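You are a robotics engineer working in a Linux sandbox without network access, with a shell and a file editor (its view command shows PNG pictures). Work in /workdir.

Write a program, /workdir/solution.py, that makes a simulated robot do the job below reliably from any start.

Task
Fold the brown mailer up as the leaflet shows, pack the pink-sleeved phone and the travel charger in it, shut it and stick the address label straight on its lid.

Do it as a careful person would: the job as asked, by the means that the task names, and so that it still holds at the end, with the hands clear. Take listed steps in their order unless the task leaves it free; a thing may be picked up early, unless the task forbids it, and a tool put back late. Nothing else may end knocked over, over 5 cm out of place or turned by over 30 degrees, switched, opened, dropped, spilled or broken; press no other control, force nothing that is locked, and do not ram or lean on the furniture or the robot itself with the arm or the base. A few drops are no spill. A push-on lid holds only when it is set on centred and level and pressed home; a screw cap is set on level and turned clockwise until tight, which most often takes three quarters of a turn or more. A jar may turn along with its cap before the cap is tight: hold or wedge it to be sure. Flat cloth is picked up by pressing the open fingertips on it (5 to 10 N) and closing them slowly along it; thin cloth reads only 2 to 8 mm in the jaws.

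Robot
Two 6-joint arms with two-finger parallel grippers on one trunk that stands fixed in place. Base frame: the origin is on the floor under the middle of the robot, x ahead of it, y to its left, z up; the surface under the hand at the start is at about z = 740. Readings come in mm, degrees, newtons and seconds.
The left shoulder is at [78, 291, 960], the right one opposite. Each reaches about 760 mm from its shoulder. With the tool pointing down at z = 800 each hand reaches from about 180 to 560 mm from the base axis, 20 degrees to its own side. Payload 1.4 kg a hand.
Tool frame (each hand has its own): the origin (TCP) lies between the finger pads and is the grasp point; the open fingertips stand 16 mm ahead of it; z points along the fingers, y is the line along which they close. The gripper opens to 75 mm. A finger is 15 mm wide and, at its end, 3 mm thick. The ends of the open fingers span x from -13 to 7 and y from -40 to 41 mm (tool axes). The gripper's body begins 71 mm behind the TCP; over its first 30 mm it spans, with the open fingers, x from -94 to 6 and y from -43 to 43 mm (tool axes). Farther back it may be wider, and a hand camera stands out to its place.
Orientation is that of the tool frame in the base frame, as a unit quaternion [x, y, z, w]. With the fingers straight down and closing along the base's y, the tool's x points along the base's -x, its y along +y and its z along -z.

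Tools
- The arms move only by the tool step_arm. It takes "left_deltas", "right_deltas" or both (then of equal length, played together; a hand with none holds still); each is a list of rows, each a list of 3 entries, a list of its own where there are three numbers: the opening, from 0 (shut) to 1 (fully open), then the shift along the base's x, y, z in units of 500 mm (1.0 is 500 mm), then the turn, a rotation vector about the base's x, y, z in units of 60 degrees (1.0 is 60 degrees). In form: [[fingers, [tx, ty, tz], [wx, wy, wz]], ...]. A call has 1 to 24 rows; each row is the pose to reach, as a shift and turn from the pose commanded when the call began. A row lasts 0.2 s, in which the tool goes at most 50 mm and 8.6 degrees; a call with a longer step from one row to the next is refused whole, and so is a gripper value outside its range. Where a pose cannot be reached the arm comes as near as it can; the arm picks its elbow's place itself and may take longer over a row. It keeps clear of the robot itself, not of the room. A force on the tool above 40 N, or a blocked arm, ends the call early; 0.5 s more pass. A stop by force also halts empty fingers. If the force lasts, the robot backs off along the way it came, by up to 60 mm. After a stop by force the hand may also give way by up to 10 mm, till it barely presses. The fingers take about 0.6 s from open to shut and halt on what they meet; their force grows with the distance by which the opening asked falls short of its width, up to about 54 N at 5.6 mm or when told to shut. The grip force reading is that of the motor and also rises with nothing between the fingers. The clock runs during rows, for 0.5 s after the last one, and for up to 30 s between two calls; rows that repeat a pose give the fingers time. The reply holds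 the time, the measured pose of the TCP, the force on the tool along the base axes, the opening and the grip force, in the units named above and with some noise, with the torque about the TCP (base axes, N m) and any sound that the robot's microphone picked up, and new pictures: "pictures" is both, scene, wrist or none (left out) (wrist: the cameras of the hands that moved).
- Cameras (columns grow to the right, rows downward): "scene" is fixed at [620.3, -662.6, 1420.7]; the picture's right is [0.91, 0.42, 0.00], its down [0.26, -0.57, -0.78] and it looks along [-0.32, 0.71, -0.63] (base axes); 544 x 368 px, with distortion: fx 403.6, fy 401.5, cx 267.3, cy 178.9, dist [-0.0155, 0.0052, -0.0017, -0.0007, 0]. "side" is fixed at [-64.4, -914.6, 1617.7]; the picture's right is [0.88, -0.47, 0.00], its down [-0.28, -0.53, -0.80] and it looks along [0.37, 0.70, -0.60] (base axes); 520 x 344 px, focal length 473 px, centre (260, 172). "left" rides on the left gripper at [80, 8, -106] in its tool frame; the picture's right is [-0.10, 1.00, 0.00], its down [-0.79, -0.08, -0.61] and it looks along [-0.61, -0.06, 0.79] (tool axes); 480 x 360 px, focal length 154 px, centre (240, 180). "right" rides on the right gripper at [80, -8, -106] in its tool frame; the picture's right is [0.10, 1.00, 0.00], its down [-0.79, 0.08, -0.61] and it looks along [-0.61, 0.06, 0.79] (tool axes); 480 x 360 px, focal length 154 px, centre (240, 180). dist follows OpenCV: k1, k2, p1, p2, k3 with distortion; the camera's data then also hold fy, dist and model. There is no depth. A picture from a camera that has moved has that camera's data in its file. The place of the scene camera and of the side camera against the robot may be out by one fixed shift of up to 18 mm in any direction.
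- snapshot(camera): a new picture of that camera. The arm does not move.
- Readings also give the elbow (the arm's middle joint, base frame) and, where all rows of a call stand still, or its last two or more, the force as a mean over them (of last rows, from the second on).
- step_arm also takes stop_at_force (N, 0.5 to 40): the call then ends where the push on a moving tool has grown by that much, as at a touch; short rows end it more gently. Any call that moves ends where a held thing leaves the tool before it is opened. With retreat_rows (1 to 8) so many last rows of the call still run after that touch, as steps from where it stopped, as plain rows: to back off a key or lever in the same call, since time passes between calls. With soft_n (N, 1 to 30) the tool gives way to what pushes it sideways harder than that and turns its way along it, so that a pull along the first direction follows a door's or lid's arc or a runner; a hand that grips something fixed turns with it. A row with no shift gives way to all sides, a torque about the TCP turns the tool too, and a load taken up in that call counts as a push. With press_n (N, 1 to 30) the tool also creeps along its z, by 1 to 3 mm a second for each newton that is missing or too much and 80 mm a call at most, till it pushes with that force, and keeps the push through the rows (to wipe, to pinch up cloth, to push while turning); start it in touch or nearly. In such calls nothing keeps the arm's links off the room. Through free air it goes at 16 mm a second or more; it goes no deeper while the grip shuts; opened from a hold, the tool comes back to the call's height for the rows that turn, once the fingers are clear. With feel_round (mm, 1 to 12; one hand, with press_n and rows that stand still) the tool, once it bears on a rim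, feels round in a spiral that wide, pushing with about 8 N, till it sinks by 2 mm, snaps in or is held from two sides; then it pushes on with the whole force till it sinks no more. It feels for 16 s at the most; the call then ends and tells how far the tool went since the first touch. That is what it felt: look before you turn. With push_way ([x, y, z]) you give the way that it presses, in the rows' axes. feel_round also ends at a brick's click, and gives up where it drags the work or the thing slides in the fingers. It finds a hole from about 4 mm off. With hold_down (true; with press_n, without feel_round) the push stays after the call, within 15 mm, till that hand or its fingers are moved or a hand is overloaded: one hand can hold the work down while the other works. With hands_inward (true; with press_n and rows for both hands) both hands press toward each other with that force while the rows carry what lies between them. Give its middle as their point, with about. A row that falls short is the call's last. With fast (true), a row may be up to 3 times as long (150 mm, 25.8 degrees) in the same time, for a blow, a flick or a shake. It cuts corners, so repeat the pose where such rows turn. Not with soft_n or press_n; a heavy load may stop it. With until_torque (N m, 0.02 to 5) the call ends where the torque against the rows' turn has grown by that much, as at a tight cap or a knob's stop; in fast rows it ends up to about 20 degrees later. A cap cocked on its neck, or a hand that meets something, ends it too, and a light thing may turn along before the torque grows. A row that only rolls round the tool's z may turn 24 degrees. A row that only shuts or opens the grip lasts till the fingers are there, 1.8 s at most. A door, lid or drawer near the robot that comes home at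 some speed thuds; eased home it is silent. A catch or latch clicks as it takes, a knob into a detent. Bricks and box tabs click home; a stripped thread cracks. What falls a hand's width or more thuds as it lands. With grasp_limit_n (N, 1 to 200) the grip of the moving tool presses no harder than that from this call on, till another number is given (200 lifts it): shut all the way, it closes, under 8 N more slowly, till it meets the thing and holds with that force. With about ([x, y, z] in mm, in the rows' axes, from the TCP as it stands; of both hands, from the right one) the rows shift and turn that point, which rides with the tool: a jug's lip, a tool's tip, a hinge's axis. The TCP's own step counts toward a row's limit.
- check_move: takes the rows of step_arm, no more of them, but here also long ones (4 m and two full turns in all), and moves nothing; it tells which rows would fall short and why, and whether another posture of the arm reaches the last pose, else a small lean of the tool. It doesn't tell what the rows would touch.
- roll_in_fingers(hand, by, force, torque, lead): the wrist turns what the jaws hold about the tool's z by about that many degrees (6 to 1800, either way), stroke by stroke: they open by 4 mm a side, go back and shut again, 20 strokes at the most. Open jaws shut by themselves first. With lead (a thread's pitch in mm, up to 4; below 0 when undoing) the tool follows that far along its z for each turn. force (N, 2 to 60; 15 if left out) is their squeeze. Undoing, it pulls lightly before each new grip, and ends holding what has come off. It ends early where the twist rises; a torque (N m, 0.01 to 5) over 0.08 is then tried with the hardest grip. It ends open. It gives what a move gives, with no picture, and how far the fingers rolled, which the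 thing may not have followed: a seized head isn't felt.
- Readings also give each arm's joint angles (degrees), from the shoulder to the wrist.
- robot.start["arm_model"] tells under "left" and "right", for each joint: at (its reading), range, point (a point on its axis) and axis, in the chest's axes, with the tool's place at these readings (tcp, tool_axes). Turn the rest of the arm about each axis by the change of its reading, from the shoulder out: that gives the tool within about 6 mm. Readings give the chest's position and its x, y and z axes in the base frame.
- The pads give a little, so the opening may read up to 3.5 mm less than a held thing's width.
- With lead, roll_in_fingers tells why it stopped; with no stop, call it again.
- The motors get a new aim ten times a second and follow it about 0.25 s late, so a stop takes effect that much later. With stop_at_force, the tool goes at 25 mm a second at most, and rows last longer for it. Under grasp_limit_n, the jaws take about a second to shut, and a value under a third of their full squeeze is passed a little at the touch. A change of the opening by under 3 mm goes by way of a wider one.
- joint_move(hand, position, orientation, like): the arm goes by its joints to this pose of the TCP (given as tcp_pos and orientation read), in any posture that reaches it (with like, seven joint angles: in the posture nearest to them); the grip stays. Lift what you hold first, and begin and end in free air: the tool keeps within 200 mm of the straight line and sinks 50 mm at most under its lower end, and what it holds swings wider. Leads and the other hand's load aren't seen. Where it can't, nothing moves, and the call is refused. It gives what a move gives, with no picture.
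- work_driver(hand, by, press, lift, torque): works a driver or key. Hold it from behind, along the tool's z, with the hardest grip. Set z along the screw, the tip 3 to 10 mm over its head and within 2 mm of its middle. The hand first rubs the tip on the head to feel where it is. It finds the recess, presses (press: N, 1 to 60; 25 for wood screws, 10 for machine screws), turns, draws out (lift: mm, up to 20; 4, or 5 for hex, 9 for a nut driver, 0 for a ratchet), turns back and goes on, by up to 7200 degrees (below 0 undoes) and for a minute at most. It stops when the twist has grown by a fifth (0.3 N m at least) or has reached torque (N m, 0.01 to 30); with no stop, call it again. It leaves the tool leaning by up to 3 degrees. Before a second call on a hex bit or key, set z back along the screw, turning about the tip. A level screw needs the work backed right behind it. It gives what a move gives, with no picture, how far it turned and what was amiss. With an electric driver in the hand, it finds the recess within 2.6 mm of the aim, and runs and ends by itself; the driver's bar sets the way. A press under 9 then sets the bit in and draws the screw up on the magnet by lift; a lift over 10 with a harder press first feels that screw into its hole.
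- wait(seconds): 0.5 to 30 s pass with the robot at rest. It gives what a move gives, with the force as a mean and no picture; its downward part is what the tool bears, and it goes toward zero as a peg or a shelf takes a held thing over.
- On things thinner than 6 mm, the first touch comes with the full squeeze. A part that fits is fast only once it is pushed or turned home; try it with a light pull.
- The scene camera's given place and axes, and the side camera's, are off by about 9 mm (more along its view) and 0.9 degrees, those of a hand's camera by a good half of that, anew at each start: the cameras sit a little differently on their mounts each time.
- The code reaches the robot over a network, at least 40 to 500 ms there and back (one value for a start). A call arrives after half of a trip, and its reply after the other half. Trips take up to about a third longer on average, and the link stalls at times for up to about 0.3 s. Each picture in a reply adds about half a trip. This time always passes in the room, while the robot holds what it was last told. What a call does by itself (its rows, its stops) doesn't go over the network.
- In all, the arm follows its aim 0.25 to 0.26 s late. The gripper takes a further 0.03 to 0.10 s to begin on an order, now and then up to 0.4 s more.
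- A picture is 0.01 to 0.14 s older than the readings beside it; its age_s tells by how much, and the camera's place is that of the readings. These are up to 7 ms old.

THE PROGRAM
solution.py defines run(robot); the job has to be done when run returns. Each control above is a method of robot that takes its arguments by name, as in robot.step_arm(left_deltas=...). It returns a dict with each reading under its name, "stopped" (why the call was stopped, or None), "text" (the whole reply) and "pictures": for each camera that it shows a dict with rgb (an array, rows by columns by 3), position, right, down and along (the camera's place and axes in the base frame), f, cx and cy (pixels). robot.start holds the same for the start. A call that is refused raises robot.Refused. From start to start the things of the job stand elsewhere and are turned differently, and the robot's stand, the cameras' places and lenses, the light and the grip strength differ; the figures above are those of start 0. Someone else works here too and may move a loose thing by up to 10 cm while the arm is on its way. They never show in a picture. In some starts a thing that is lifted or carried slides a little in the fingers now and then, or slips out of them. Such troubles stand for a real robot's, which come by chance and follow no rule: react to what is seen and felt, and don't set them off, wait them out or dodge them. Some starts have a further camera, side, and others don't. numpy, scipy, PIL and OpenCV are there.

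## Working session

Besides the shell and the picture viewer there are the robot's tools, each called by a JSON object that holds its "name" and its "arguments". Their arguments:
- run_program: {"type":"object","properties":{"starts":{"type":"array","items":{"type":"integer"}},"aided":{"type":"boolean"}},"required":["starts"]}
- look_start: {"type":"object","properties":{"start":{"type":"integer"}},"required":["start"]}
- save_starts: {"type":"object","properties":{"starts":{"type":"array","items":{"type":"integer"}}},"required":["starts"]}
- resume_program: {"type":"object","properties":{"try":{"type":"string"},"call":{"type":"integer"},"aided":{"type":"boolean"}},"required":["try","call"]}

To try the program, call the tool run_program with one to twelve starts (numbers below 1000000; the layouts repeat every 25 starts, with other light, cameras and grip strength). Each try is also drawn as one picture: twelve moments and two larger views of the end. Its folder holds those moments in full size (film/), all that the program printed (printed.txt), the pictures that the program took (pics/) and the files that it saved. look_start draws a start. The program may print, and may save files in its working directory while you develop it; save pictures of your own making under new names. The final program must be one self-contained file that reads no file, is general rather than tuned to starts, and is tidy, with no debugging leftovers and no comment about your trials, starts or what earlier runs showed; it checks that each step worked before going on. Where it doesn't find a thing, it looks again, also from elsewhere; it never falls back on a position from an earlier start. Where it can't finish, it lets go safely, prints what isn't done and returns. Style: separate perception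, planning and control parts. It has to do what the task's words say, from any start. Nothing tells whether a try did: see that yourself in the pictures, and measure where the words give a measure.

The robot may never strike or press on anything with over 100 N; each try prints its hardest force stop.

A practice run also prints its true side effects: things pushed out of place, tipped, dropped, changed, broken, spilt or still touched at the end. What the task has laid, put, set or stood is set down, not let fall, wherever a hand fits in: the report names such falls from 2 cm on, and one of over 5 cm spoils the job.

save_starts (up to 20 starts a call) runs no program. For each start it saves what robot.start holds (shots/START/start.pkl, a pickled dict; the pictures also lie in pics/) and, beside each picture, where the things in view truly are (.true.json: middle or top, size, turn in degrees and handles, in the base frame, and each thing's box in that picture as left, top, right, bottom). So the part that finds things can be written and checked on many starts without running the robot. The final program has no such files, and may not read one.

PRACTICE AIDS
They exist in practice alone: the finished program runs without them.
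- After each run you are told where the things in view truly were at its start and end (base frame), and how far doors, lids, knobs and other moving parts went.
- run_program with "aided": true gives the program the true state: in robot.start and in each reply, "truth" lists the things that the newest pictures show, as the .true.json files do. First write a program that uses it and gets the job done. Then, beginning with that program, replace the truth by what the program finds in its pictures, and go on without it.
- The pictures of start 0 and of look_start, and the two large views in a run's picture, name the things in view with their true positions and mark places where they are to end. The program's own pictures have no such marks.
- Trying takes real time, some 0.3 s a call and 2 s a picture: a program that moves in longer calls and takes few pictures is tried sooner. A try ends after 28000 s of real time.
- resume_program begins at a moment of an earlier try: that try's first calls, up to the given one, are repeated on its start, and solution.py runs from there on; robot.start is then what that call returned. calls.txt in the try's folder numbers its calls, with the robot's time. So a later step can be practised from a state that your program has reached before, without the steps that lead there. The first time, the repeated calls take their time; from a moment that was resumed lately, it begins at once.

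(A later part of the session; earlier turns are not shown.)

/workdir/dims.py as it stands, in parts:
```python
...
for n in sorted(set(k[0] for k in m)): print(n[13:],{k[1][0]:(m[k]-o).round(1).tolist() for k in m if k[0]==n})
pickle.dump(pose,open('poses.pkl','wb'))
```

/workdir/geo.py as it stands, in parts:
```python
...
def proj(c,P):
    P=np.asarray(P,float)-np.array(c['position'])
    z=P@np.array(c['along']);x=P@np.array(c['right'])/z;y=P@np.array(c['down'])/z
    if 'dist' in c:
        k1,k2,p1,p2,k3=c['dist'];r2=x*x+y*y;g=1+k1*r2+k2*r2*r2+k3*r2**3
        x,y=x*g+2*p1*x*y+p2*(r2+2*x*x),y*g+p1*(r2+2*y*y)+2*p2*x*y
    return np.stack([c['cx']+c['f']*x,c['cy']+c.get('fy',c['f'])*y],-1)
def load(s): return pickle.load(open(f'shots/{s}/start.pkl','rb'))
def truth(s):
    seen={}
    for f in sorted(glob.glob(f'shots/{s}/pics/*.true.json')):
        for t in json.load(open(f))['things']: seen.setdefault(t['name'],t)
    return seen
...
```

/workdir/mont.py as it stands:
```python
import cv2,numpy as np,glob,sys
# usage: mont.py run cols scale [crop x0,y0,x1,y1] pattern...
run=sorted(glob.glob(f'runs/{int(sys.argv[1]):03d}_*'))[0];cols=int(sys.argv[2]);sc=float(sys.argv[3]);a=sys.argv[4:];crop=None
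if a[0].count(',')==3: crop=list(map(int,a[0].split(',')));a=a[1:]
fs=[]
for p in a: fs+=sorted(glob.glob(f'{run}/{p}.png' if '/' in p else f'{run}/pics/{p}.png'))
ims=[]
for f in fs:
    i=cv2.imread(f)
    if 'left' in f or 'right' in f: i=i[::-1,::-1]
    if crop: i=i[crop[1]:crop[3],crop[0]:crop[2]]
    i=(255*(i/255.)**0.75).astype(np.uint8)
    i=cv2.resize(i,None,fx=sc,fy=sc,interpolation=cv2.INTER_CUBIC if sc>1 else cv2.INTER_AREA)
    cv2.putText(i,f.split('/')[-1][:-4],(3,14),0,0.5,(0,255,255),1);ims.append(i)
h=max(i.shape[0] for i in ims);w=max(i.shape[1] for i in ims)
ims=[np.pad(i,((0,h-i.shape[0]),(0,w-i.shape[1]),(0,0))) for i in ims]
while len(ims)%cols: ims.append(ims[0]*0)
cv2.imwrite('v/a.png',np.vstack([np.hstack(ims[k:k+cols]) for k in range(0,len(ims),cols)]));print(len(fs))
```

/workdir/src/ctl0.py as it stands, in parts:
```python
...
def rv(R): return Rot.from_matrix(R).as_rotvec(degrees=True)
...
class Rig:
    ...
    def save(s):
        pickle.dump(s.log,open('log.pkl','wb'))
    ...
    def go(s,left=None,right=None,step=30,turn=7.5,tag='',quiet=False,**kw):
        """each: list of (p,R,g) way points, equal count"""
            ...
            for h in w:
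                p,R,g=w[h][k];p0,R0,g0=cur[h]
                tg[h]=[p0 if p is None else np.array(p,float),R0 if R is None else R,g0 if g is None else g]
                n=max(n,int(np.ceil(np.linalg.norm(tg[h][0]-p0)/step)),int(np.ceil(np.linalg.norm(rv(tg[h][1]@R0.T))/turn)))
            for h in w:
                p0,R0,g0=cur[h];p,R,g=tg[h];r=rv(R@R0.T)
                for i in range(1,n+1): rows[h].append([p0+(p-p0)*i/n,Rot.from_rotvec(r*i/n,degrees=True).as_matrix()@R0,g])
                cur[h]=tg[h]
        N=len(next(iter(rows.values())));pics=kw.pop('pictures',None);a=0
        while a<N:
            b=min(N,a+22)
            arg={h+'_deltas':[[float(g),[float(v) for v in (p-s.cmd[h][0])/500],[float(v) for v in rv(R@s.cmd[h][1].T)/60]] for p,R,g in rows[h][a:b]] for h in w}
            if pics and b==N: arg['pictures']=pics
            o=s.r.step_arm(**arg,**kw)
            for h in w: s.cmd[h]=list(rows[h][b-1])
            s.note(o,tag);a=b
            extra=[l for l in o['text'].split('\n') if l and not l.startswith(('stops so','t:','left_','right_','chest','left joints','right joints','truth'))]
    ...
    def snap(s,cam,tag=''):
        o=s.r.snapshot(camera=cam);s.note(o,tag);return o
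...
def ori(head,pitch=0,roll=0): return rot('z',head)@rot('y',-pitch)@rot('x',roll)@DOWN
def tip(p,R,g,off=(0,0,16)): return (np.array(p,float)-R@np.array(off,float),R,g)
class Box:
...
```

```bash
cd /workdir; cat > rect.py <<'E'
from geo import *
pose=pickle.load(open('poses.pkl','rb'))
res=0.5;us=np.arange(-250,250,res);vs=np.arange(300,-140,-res);U,V=np.meshgrid(us,vs)
def rect(c,p):
    x,y,a=p;X=x+np.cos(a)*U-np.sin(a)*V;Y=y+np.sin(a)*U+np.cos(a)*V
    uv=proj(c,np.stack([X,Y,X*0+742.5],-1)).astype(np.float32)
    return cv2.remap(c['rgb'],uv[...,0],uv[...,1],cv2.INTER_CUBIC)
def feat(I):
    I=I.astype(np.float32)+3;return np.clip((np.log(I[...,0]/I[...,1])+0.25)*3,-1,1)
ims=[]
for s in pose:
    d=load(s)
    for k in('scene','side'): ims.append(rect(d['pictures'][k],pose[s]))
ref=feat(ims[0]);ref=np.mean([feat(i) for i in ims],0)
for it in range(2):
    out=[]
    for I in ims:
        W=np.eye(3,dtype=np.float32);m=((I.max(2)>70)&(I.max(2).astype(int)-I.min(2)>20)).astype(np.uint8)
        sm=lambda a:cv2.resize(a,None,fx=.25,fy=.25,interpolation=cv2.INTER_AREA)
        try:
            cc,W=cv2.findTransformECC(sm(ref),sm(feat(I)),W,cv2.MOTION_HOMOGRAPHY,(3,60,1e-5),sm(m),3)
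        except cv2.error: continue
        S=np.array([[4,0,1.5],[0,4,1.5],[0,0,1.]]);W=S@W@np.linalg.inv(S)
        if cc>0.9: out.append(cv2.warpPerspective(I,W,I.shape[1::-1],flags=cv2.INTER_CUBIC+cv2.WARP_INVERSE_MAP))
    med=np.median(out,0).astype(np.uint8);ref=feat(med);print(len(out))
I=cv2.resize(med[...,::-1],None,fx=1.6,fy=1.6,interpolation=cv2.INTER_CUBIC);k=1.6/res
I=np.clip(I*1.3,0,255).astype(np.uint8)
for u in range(-240,250,20): cv2.line(I,(int((u+250)*k),0),(int((u+250)*k),12),(0,255,255));cv2.putText(I,str(u),(int((u+250)*k)-12,24),0,0.4,(0,255,255))
for v in range(-120,300,20): cv2.line(I,(0,int((300-v)*k)),(12,int((300-v)*k)),(0,255,255));cv2.putText(I,str(v),(14,int((300-v)*k)+4),0,0.4,(0,255,255))
cv2.imwrite('v/a.png',I)
m=(ref>0).astype(np.uint8);c=max(cv2.findContours(m,cv2.RETR_EXTERNAL,cv2.CHAIN_APPROX_NONE)[0],key=len)
p=cv2.approxPolyDP(c,1.6,True)[:,0];print([(round(us[a],1).item(),round(vs[b],1).item()) for a,b in p if us[a]>-20])
E
python3 rect.py
```

```text
48
48
[(-10.5, -116.5), (0.0, -106.5), (8.0, -108.0), (14.5, -115.5), (18.0, -116.5), (88.5, -116.0), (103.0, -113.0), (106.5, -113.5), (107.5, -112.0), (118.5, -111.5), (119.0, -112.5), (132.5, -108.0), (135.0, -105.0), (137.5, -105.5), (139.5, -102.5), (145.0, -100.5), (148.5, -97.5), (151.0, -91.5), (152.5, -92.0), (151.0, -85.5), (152.0, -74.0), (150.5, -73.0), (150.5, -64.0), (152.0, -62.0), (151.0, -60.0), (153.0, -58.0), (157.0, -57.5), (165.5, -53.0), (202.5, -52.0), (208.0, -50.5), (213.5, -51.0), (220.5, -49.0), (221.5, -46.5), (223.0, -46.0), (222.5, -41.0), (224.5, -36.0), (225.0, -30.0), (224.0, -28.0), (225.0, -19.5), (223.0, -15.5), (223.0, -12.5), (222.0, -12.5), (222.5, 3.0), (221.5, 8.5), (221.5, 18.0), (223.0, 26.0), (224.0, 26.5), (223.0, 34.5), (224.0, 35.5), (223.5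, 40.5), (220.0, 49.5), (220.5, 51.0), (218.5, 54.0), (214.0, 56.0), (168.0, 58.0), (162.5, 59.0), (154.0, 63.0), (151.0, 63.0), (149.5, 67.5), (150.0, 75.5), (149.0, 76.0), (150.5, 79.5), (149.0, 86.0), (150.0, 88.5), (149.0, 97.0), (146.5, 101.5), (143.5, 104.0), (138.5, 106.0), (139.5, 107.0), (135.5, 107.5), (129.5, 112.0), (122.5, 115.0), (103.0, 117.5), (103.0, 119.0), (102.0, 118.0), (100.5, 119.0), (106.0, 125.5), (116.0, 133.0), (120.5, 139.5), (122.5, 140.5), (122.0, 141.5), (127.0, 147.5), (136.0, 163.0), (137.5, 170.0), (136.5, 200.5), (135.0, 203.5), (131.0, 206.0), (105.0, 216.0), (101.0, 216.5), (92.5, 220.0), (90.5, 222.0), (84.0, 233.0), (84.0, 241.5), (83.0, 243.0), (84.0, 250.0), (83.0, 250.0), (82.5, 262.0), (75.0, 274.0), (65.5, 279.0), (56.5, 280.5), (-7.0, 280.0)]
```

View /workdir/v/a.png

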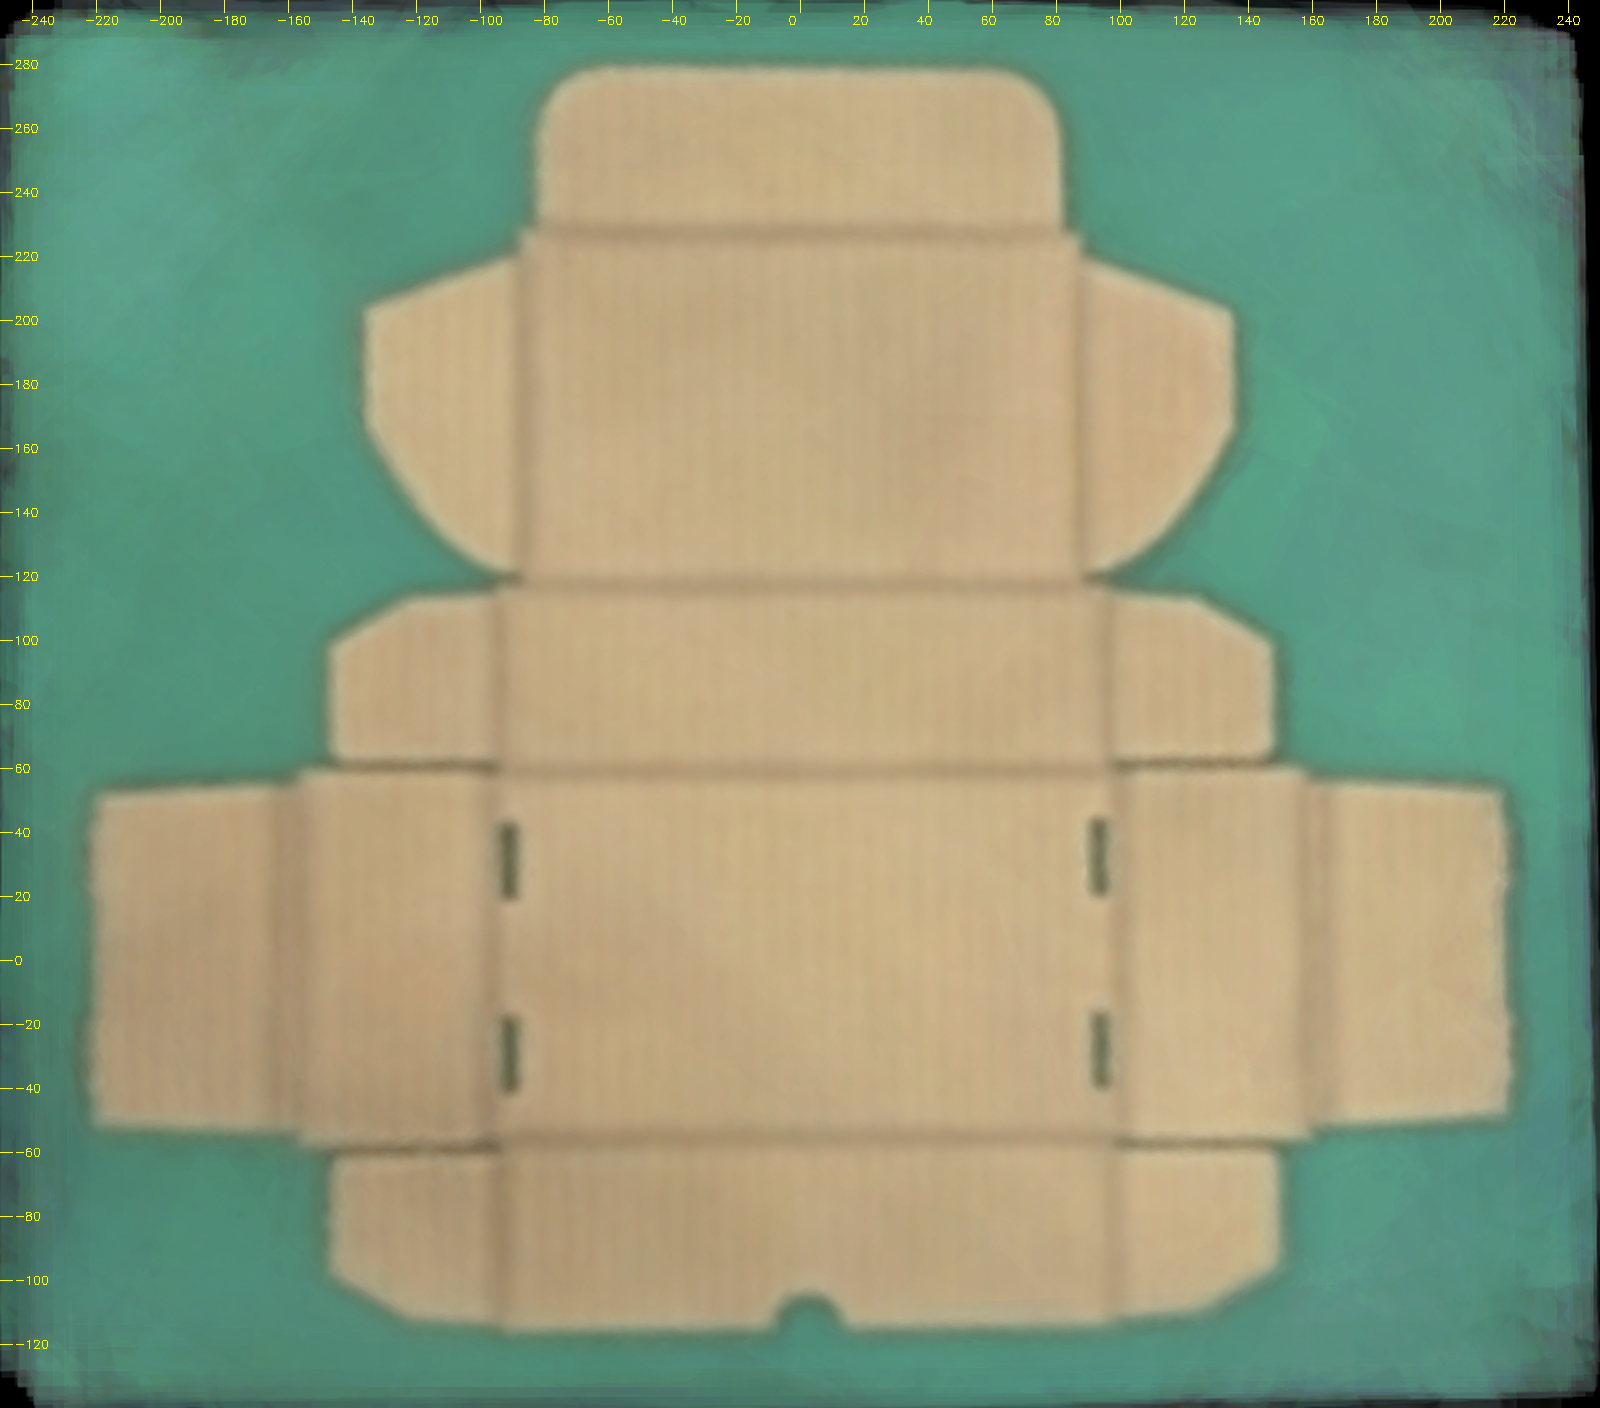

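```bash
cd /workdir; cat > col.py <<'E'
from geo import *
pose=pickle.load(open('poses.pkl','rb'))
np.set_printoptions(precision=2,suppress=True,linewidth=200)
rows={k:[] for k in('mat','card','d','phone','charger','grip')}
for s in pose:
    d=load(s);T=truth(s);x,y,a=pose[s]
    for k,c in d['pictures'].items():
        I=c['rgb'].astype(float)+2;A=np.log(I[...,0]/I[...,1]);B=np.log(I[...,2]/I[...,1]);Lm=I.max(2)
        m=(A<-0.3)&(Lm>40)&(B<0.1)
        mat=np.array([np.median(A[m]),np.median(B[m]),np.median(I[...,1][m])]);rows['mat'].append(mat)
        U,V=np.meshgrid(np.arange(-80,80,5),np.arange(-100,260,5));uv=proj(c,np.stack([x+np.cos(a)*U-np.sin(a)*V,y+np.sin(a)*U+np.cos(a)*V,U*0+743],-1)).reshape(-1,2).round().astype(int)
        uv=uv[(uv>=0).all(1)&(uv[:,0]<I.shape[1])&(uv[:,1]<I.shape[0])]
        f=np.stack([A,B,I[...,1]],-1)[uv[:,1],uv[:,0]];f=f[(f[:,0]-f[:,1]>0.25)&(f[:,2]>40)]
        if len(f)>200: cd=np.median(f,0);rows['card'].append(cd);rows['d'].append([*(cd-mat)[:2],cd[2]/mat[2]])
        if k in('left','right'):
            f=np.stack([A,B,I[...,1]],-1)[270:340,200:280].reshape(-1,3);g=np.median(f,0);rows['grip'].append([*(g-mat)[:2],g[2]/mat[2]])
        else:
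          for n,kk in(('pink-sleeved phone','phone'),('travel charger','charger')):
            p=np.array(T[n]['centre'])+[0,0,8];u,v=proj(c,p).round().astype(int)
            if 5<u<I.shape[1]-5 and 5<v<I.shape[0]-5:
                g=np.median(np.stack([A,B,I[...,1]],-1)[v-4:v+5,u-4:u+5].reshape(-1,3),0);rows[kk].append([*(g-mat)[:2],g[2]/mat[2]])
for k,v in rows.items(): print(k,len(v),*np.percentile(v,[2,20,50,80,98],axis=0))
E
python3 col.py; python3 mont.py 6 1 5 '150,170,400,350' '024_right'
```

```text
mat 100 [-0.65 -0.23 90.94] [ -0.61  -0.19 103.8 ] [ -0.57  -0.15 118.  ] [ -0.53  -0.12 131.2 ] [ -0.49  -0.07 149.06]
card 95 [  0.07  -0.32 109.88] [  0.09  -0.28 118.  ] [  0.12  -0.25 133.  ] [  0.15  -0.21 146.4 ] [  0.18  -0.19 173.12]
d 95 [ 0.66 -0.11  0.92] [ 0.68 -0.1   1.04] [ 0.69 -0.1   1.15] [ 0.71 -0.09  1.22] [ 0.72 -0.08  1.37]
phone 50 [0.53 0.14 0.3 ] [0.56 0.16 0.67] [0.7  0.19 0.99] [0.87 0.21 1.26] [0.92 0.24 1.58]
charger 50 [0.29 0.05 0.33] [0.51 0.14 0.74] [0.53 0.15 1.52] [0.54 0.16 1.77] [0.57 0.18 1.9 ]
grip 50 [0.49 0.16 0.26] [0.51 0.16 0.32] [0.51 0.17 0.34] [0.52 0.18 0.41] [0.53 0.19 0.47]
1
```

View /workdir/v/a.png

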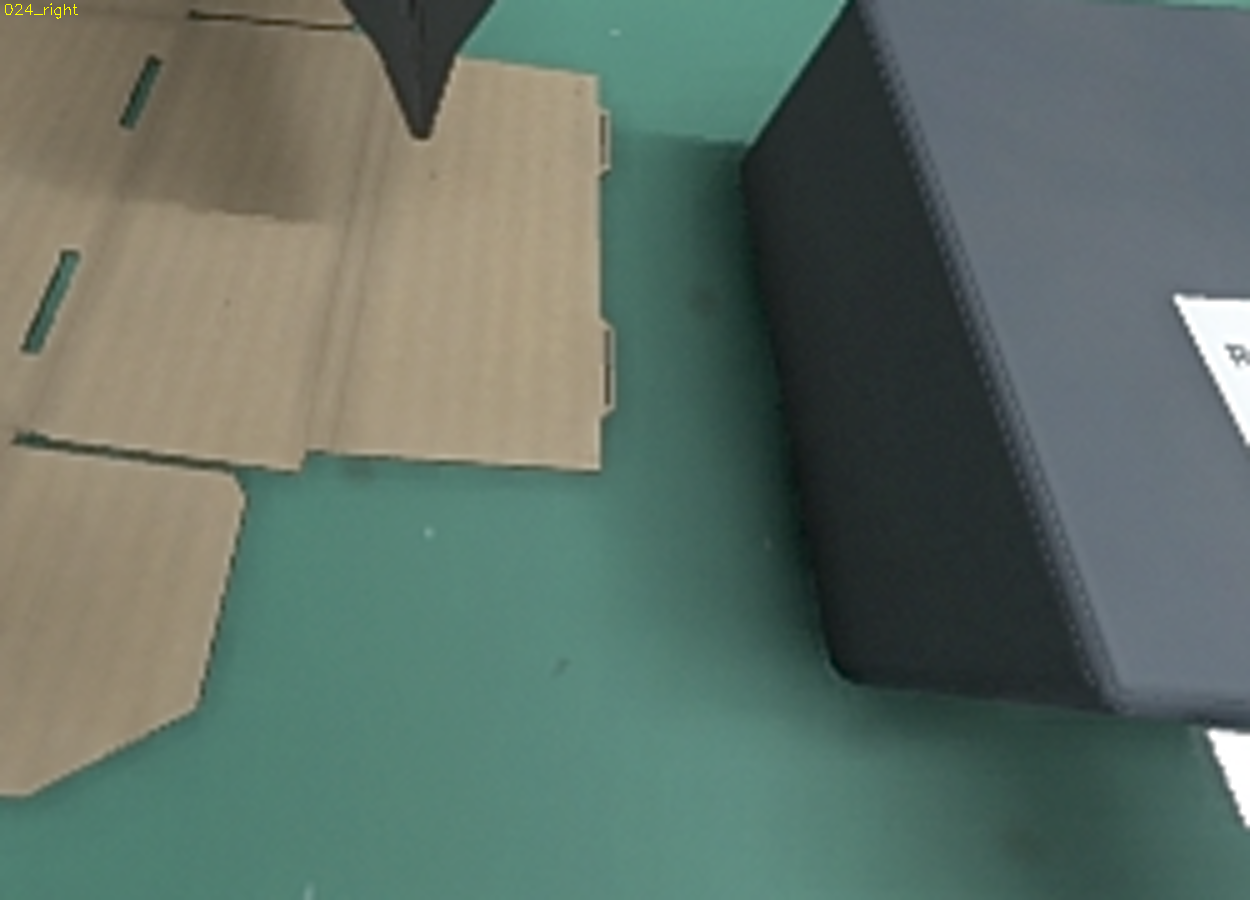

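```bash
cd /workdir; cat > src/e6.py <<'E'
def run(robot):
    G=Rig(robot);b=G.truth['brown mailer'];B=Box(b['centre'],b['yaw'])
    rng=np.random.default_rng(1)
    park={'left':([300,330,1000],ori(-20),1),'right':([300,-330,1000],ori(20),1)}
    G.go(**park,quiet=True)
    for h,sg in(('left',1),('right',-1)):
        n=0
        while n<30:
            R=ori(-sg*rng.uniform(-20,110),rng.uniform(-25,35),-sg*rng.uniform(-15,50)*(rng.random()<0.6))
            p=B(-sg*rng.uniform(-60,170),rng.uniform(-110,110),rng.uniform(45,130))
            t=tip(p,R,1)
            c=G.cmd[h]
            o=robot.check_move(**{h+'_deltas':[[1,list((t[0]-c[0])/500),list(rv(R@c[1].T)/60)]]})
            if n<2: print(o['text'][:300])
            if 'short' in o['text'] and 'no row' not in o['text'].lower(): continue
            cam=t[0]+R@[80,0,-106]
            if cam[2]<830: continue
            G.go(**{h:t},step=45,turn=8.4,quiet=True,pictures='wrist',tag=h);n+=1
        G.go(**{h:park[h]},quiet=True)
    G.snap('scene');G.snap('side')
    G.save()
E
cat src/ctl0.py src/e6.py > solution.py
```

```text
(no output)
```

{"name": "run_program", "arguments": {"starts": [2,5,17], "aided": true}}

```text
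start 2: the program ran to its end; ended at 182 s after 141 calls; force stops 0; side effects: none; picture: runs/011_start2/film.png
truly, at the start (base frame, mm): brown mailer middle [395.0, -31.0, 741.0], turned -90.0 degrees; pink-sleeved phone middle [289.0, 353.0, 748.0], turned 93.0 degrees; brown mailer inside top [399.0, -31.0, 743.0], turned -90.0 degrees; travel charger middle [466.0, 368.0, 749.0], turned -29.0 degrees; address label middle [326.0, -352.0, 815.0], turned -87.0 degrees; brown mailer front wall middle [310.0, -31.0, 741.0], turned to 0.0 degrees (shut 90.0, open 0.0); brown mailer right front ear middle [311.0, -151.0, 741.0], turned to -0.0 degrees (shut 90.0, open 0.0); brown mailer right outer wall middle [396.0, -159.0, 741.0], turned to -0.0 degrees (shut 90.0, open 0.0); brown mailer right wall top middle [396.0, -191.0, 741.0], turned to 0.0 degrees (shut 90.0, open 0.0); brown mailer left front ear middle [311.0, 88.0, 741.0], turned to -0.0 degrees (shut 90.0, open 0.0); brown mailer right inner wall middle [396.0, -223.0, 741.0], turned to 0.0 degrees (shut 90.0, open 0.0); brown mailer back wall middle [481.0, -31.0, 741.0], turned to -0.0 degrees (shut 90.0, open 0.0); brown mailer left inner wall middle [395.0, 161.0, 741.0], turned to 0.0 degrees (shut 90.0, open 0.0); brown mailer right back ear middle [480.0, -151.0, 741.0], turned to 0.0 degrees (shut 90.0, open 0.0); brown mailer left wall top middle [395.0, 129.0, 741.0], turned to 0.0 degrees (shut 90.0, open 0.0); brown mailer left outer wall middle [395.0, 96.0, 741.0], turned to -0.0 degrees (shut 90.0, open 0.0)
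truly, at the end (base frame, mm): brown mailer middle [395.0, -31.0, 741.0], turned -90.0 degrees; pink-sleeved phone middle [289.0, 353.0, 748.0], turned 93.0 degrees; brown mailer inside top [399.0, -31.0, 743.0], turned -90.0 degrees; travel charger middle [466.0, 368.0, 749.0], turned -29.0 degrees; address label middle [326.0, -352.0, 815.0], turned -87.0 degrees; label feeder middle [369.0, -350.0, 777.0], turned -87.0 degrees; brown mailer right inner wall middle [396.0, -223.0, 741.0], turned to 0.0 degrees (shut 90.0, open 0.0); brown mailer right wall top middle [396.0, -191.0, 741.0], turned to 0.0 degrees (shut 90.0, open 0.0); brown mailer right front ear middle [311.0, -151.0, 741.0], turned to -0.0 degrees (shut 90.0, open 0.0); brown mailer right outer wall middle [396.0, -159.0, 741.0], turned to -0.0 degrees (shut 90.0, open 0.0); brown mailer left inner wall middle [395.0, 161.0, 741.0], turned to 0.0 degrees (shut 90.0, open 0.0); brown mailer left wall top middle [395.0, 129.0, 741.0], turned to 0.0 degrees (shut 90.0, open 0.0); brown mailer left front ear middle [311.0, 88.0, 741.0], turned to -0.0 degrees (shut 90.0, open 0.0); brown mailer left outer wall middle [395.0, 96.0, 741.0], turned to -0.0 degrees (shut 90.0, open 0.0); brown mailer right back ear middle [480.0, -151.0, 741.0], turned to 0.0 degrees (shut 90.0, open 0.0); pink polishing cloth middle [590.0, -394.0, 758.0]
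truly, parts that move: brown mailer front wall turns from 90 (shut) to 0 (open) degrees: 0 at the start, 0 to 0 on the way, 0 at the end; brown mailer right front ear turns from 90 (shut) to 0 (open) degrees: -0 at the start, -0 to -0 on the way, -0 at the end; brown mailer right outer wall turns from 90 (shut) to 0 (open) degrees: -0 at the start, -0 to -0 on the way, -0 at the end; brown mailer right wall top turns from 90 (shut) to 0 (open) degrees: 0 at the start, 0 to 0 on the way, 0 at the end; brown mailer left front ear turns from 90 (shut) to 0 (open) degrees: -0 at the start, -0 to -0 on the way, -0 at the end; brown mailer right inner wall turns from 90 (shut) to 0 (open) degrees: 0 at the start, 0 to 0 on the way, 0 at the end; brown mailer back wall turns from 90 (shut) to 0 (open) degrees: -0 at the start, -0 to -0 on the way, -0 at the end; brown mailer left inner wall turns from 90 (shut) to 0 (open) degrees: 0 at the start, 0 to 0 on the way, 0 at the end
every row is in reach
every row is in reach
every row is in reach
right hand would fall short: row 1 (row 1: joint 4 at its end (1 is at the shoulder); short by 94.0 mm and 24.0 degrees; no clear posture reaches the last pose from here)
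right hand would fall short: row 1 (row 1: joint 4 at its end (1 is at the shoulder); short by 9.0 mm and 2.0 degrees; no clear posture reaches the last pose from here; it does with the tool turned by [2.0, -14.0, -4.0] degrees about the base axes)
every row is in reach
!! right right hand out of reach, approached as far as the arm can: row 5 (row 5: joint 4 at its end (1 is at the shoulder); short by 3.0 mm and 0.0 degrees)

start 5: the program ran to its end; ended at 162 s after 169 calls; force stops 0; side effects: none; picture: runs/011_start5/film.png
truly, at the start (base frame, mm): brown mailer middle [424.0, 85.0, 741.0], turned -90.0 degrees; pink-sleeved phone middle [377.0, 398.0, 748.0], turned -102.0 degrees; brown mailer inside top [428.0, 85.0, 743.0], turned -90.0 degrees; travel charger middle [531.0, 326.0, 749.0], turned -129.0 degrees; address label middle [438.0, -289.0, 815.0], turned -64.0 degrees; brown mailer right front ear middle [340.0, -34.0, 741.0], turned to -0.0 degrees (shut 90.0, open 0.0); brown mailer left front ear middle [341.0, 205.0, 741.0], turned to -0.0 degrees (shut 90.0, open 0.0); brown mailer front wall middle [339.0, 85.0, 741.0], turned to -0.0 degrees (shut 90.0, open 0.0); brown mailer right outer wall middle [424.0, -42.0, 741.0], turned to -0.0 degrees (shut 90.0, open 0.0); brown mailer right wall top middle [424.0, -75.0, 741.0], turned to 0.0 degrees (shut 90.0, open 0.0); brown mailer left outer wall middle [425.0, 213.0, 741.0], turned to -0.0 degrees (shut 90.0, open 0.0); brown mailer right inner wall middle [424.0, -106.0, 741.0], turned to 0.0 degrees (shut 90.0, open 0.0); brown mailer left wall top middle [425.0, 245.0, 741.0], turned to 0.0 degrees (shut 90.0, open 0.0); brown mailer left inner wall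 middle [425.0, 277.0, 741.0], turned to 0.0 degrees (shut 90.0, open 0.0); brown mailer left back ear middle [509.0, 205.0, 741.0], turned to 0.0 degrees (shut 90.0, open 0.0); brown mailer right back ear middle [508.0, -35.0, 741.0], turned to 0.0 degrees (shut 90.0, open 0.0)
truly, at the end (base frame, mm): brown mailer middle [424.0, 85.0, 741.0], turned -90.0 degrees; pink-sleeved phone middle [377.0, 398.0, 748.0], turned -102.0 degrees; brown mailer inside top [428.0, 85.0, 743.0], turned -90.0 degrees; travel charger middle [531.0, 326.0, 749.0], turned -129.0 degrees; address label middle [438.0, -289.0, 815.0], turned -64.0 degrees; brown mailer left front ear middle [341.0, 205.0, 741.0], turned to -0.0 degrees (shut 90.0, open 0.0); brown mailer left inner wall middle [425.0, 277.0, 741.0], turned to 0.0 degrees (shut 90.0, open 0.0); label feeder middle [476.0, -270.0, 777.0], turned -64.0 degrees; brown mailer left wall top middle [425.0, 245.0, 741.0], turned to 0.0 degrees (shut 90.0, open 0.0); brown mailer left outer wall middle [425.0, 213.0, 741.0], turned to -0.0 degrees (shut 90.0, open 0.0); brown mailer left back ear middle [509.0, 205.0, 741.0], turned to 0.0 degrees (shut 90.0, open 0.0); brown mailer front wall middle [339.0, 85.0, 741.0], turned to -0.0 degrees (shut 90.0, open 0.0); brown mailer right inner wall middle [424.0, -106.0, 741.0], turned to 0.0 degrees (shut 90.0, open 0.0); brown mailer right wall top middle [424.0, -75.0, 741.0], turned to 0.0 degrees (shut 90.0, open 0.0); brown mailer right front ear middle [340.0, -34.0, 741.0], turned to -0.0 degrees (shut 90.0, open 0.0); brown mailer right outer wall middle [424.0, -42.0, 741.0], turned to -0.0 degrees (shut 90.0, open 0.0)
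truly, parts that move: brown mailer right front ear turns from 90 (shut) to 0 (open) degrees: -0 at the start, -0 to -0 on the way, -0 at the end; brown mailer left front ear turns from 90 (shut) to 0 (open) degrees: -0 at the start, -0 to -0 on the way, -0 at the end; brown mailer front wall turns from 90 (shut) to 0 (open) degrees: -0 at the start, -0 to -0 on the way, -0 at the end; brown mailer right outer wall turns from 90 (shut) to 0 (open) degrees: -0 at the start, -0 to -0 on the way, -0 at the end; brown mailer right wall top turns from 90 (shut) to 0 (open) degrees: 0 at the start, 0 to 0 on the way, 0 at the end; brown mailer left outer wall turns from 90 (shut) to 0 (open) degrees: -0 at the start, -0 to -0 on the way, -0 at the end; brown mailer right inner wall turns from 90 (shut) to 0 (open) degrees: 0 at the start, 0 to 0 on the way, 0 at the end; brown mailer left wall top turns from 90 (shut) to 0 (open) degrees: 0 at the start, 0 to 0 on the way, 0 at the end
every row is in reach
every row is in reach
every row is in reach
right hand would fall short: row 1 (row 1: joint 4 at its end (1 is at the shoulder); short by 160.0 mm and 41.0 degrees; no clear posture reaches the last pose from here)
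right hand would fall short: row 1 (row 1: joint 4 at its end (1 is at the shoulder); short by 77.0 mm and 18.0 degrees; no clear posture reaches the last pose from here; it does with the tool turned by [5.0, -29.0, -8.0] degrees about the base axes)
every row is in reach

start 17: the program ran to its end; ended at 160 s after 152 calls; force stops 0; side effects: none; picture: runs/011_start17/film.png
truly, at the start (base frame, mm): brown mailer middle [378.0, 92.0, 741.0], turned -89.0 degrees; pink-sleeved phone middle [335.0, 391.0, 748.0], turned 88.0 degrees; brown mailer inside top [382.0, 92.0, 743.0], turned -89.0 degrees; travel charger middle [476.0, 354.0, 749.0], turned 65.0 degrees; address label middle [330.0, -287.0, 815.0], turned -82.0 degrees; brown mailer right front ear middle [296.0, -29.0, 741.0], turned to -0.0 degrees (shut 90.0, open 0.0); brown mailer right wall top middle [381.0, -68.0, 741.0], turned to 0.0 degrees (shut 90.0, open 0.0); brown mailer right outer wall middle [380.0, -35.0, 741.0], turned to -0.0 degrees (shut 90.0, open 0.0); brown mailer right inner wall middle [381.0, -100.0, 741.0], turned to 0.0 degrees (shut 90.0, open 0.0); brown mailer front wall middle [293.0, 91.0, 741.0], turned to -0.0 degrees (shut 90.0, open 0.0); brown mailer left front ear middle [292.0, 210.0, 741.0], turned to -0.0 degrees (shut 90.0, open 0.0); brown mailer left inner wall middle [375.0, 284.0, 741.0], turned to 0.0 degrees (shut 90.0, open 0.0); brown mailer right back ear middle [464.0, -26.0, 741.0], turned to 0.0 degrees (shut 90.0, open 0.0); brown mailer left wall top middle [375.0, 252.0, 741.0], turned to 0.0 degrees (shut 90.0, open 0.0); brown mailer left outer wall middle [376.0, 220.0, 741.0], turned to -0.0 degrees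 (shut 90.0, open 0.0); label feeder middle [372.0, -280.0, 777.0], turned -82.0 degrees
truly, at the end (base frame, mm): brown mailer middle [378.0, 92.0, 741.0], turned -89.0 degrees; pink-sleeved phone middle [335.0, 391.0, 748.0], turned 88.0 degrees; brown mailer inside top [382.0, 92.0, 743.0], turned -89.0 degrees; travel charger middle [476.0, 354.0, 749.0], turned 65.0 degrees; address label middle [330.0, -287.0, 815.0], turned -82.0 degrees; label feeder middle [372.0, -280.0, 777.0], turned -82.0 degrees; brown mailer left inner wall middle [375.0, 284.0, 741.0], turned to 0.0 degrees (shut 90.0, open 0.0); brown mailer left wall top middle [375.0, 252.0, 741.0], turned to 0.0 degrees (shut 90.0, open 0.0); brown mailer left front ear middle [292.0, 210.0, 741.0], turned to -0.0 degrees (shut 90.0, open 0.0); brown mailer left outer wall middle [376.0, 220.0, 741.0], turned to -0.0 degrees (shut 90.0, open 0.0); brown mailer left back ear middle [460.0, 213.0, 741.0], turned to 0.0 degrees (shut 90.0, open 0.0); brown mailer front wall middle [293.0, 91.0, 741.0], turned to -0.0 degrees (shut 90.0, open 0.0); brown mailer right inner wall middle [381.0, -100.0, 741.0], turned to 0.0 degrees (shut 90.0, open 0.0); brown mailer right wall top middle [381.0, -68.0, 741.0], turned to 0.0 degrees (shut 90.0, open 0.0); brown mailer left lid wing middle [547.0, 203.0, 741.0], turned to 0.0 degrees (shut 90.0, open 0.0); brown mailer back wall middle [464.0, 93.0, 741.0], turned to -0.0 degrees (shut 90.0, open 0.0)
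truly, parts that move: brown mailer right front ear turns from 90 (shut) to 0 (open) degrees: -0 at the start, -0 to -0 on the way, -0 at the end; brown mailer right wall top turns from 90 (shut) to 0 (open) degrees: 0 at the start, 0 to 0 on the way, 0 at the end; brown mailer right outer wall turns from 90 (shut) to 0 (open) degrees: -0 at the start, -0 to -0 on the way, -0 at the end; brown mailer right inner wall turns from 90 (shut) to 0 (open) degrees: 0 at the start, 0 to 0 on the way, 0 at the end; brown mailer front wall turns from 90 (shut) to 0 (open) degrees: -0 at the start, -0 to -0 on the way, -0 at the end; brown mailer left front ear turns from 90 (shut) to 0 (open) degrees: -0 at the start, -0 to -0 on the way, -0 at the end; brown mailer left inner wall turns from 90 (shut) to 0 (open) degrees: 0 at the start, 0 to 0 on the way, 0 at the end; brown mailer right back ear turns from 90 (shut) to 0 (open) degrees: 0 at the start, 0 to 0 on the way, 0 at the end
every row is in reach
every row is in reach
every row is in reach
right hand would fall short: row 1 (row 1: the arm can't take that pose from this posture; short by 72.0 mm and 20.0 degrees; no clear posture reaches the last pose from here; it does with the tool turned by [13.0, -18.0, -20.0] degrees about the base axes)
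every row is in reach
```

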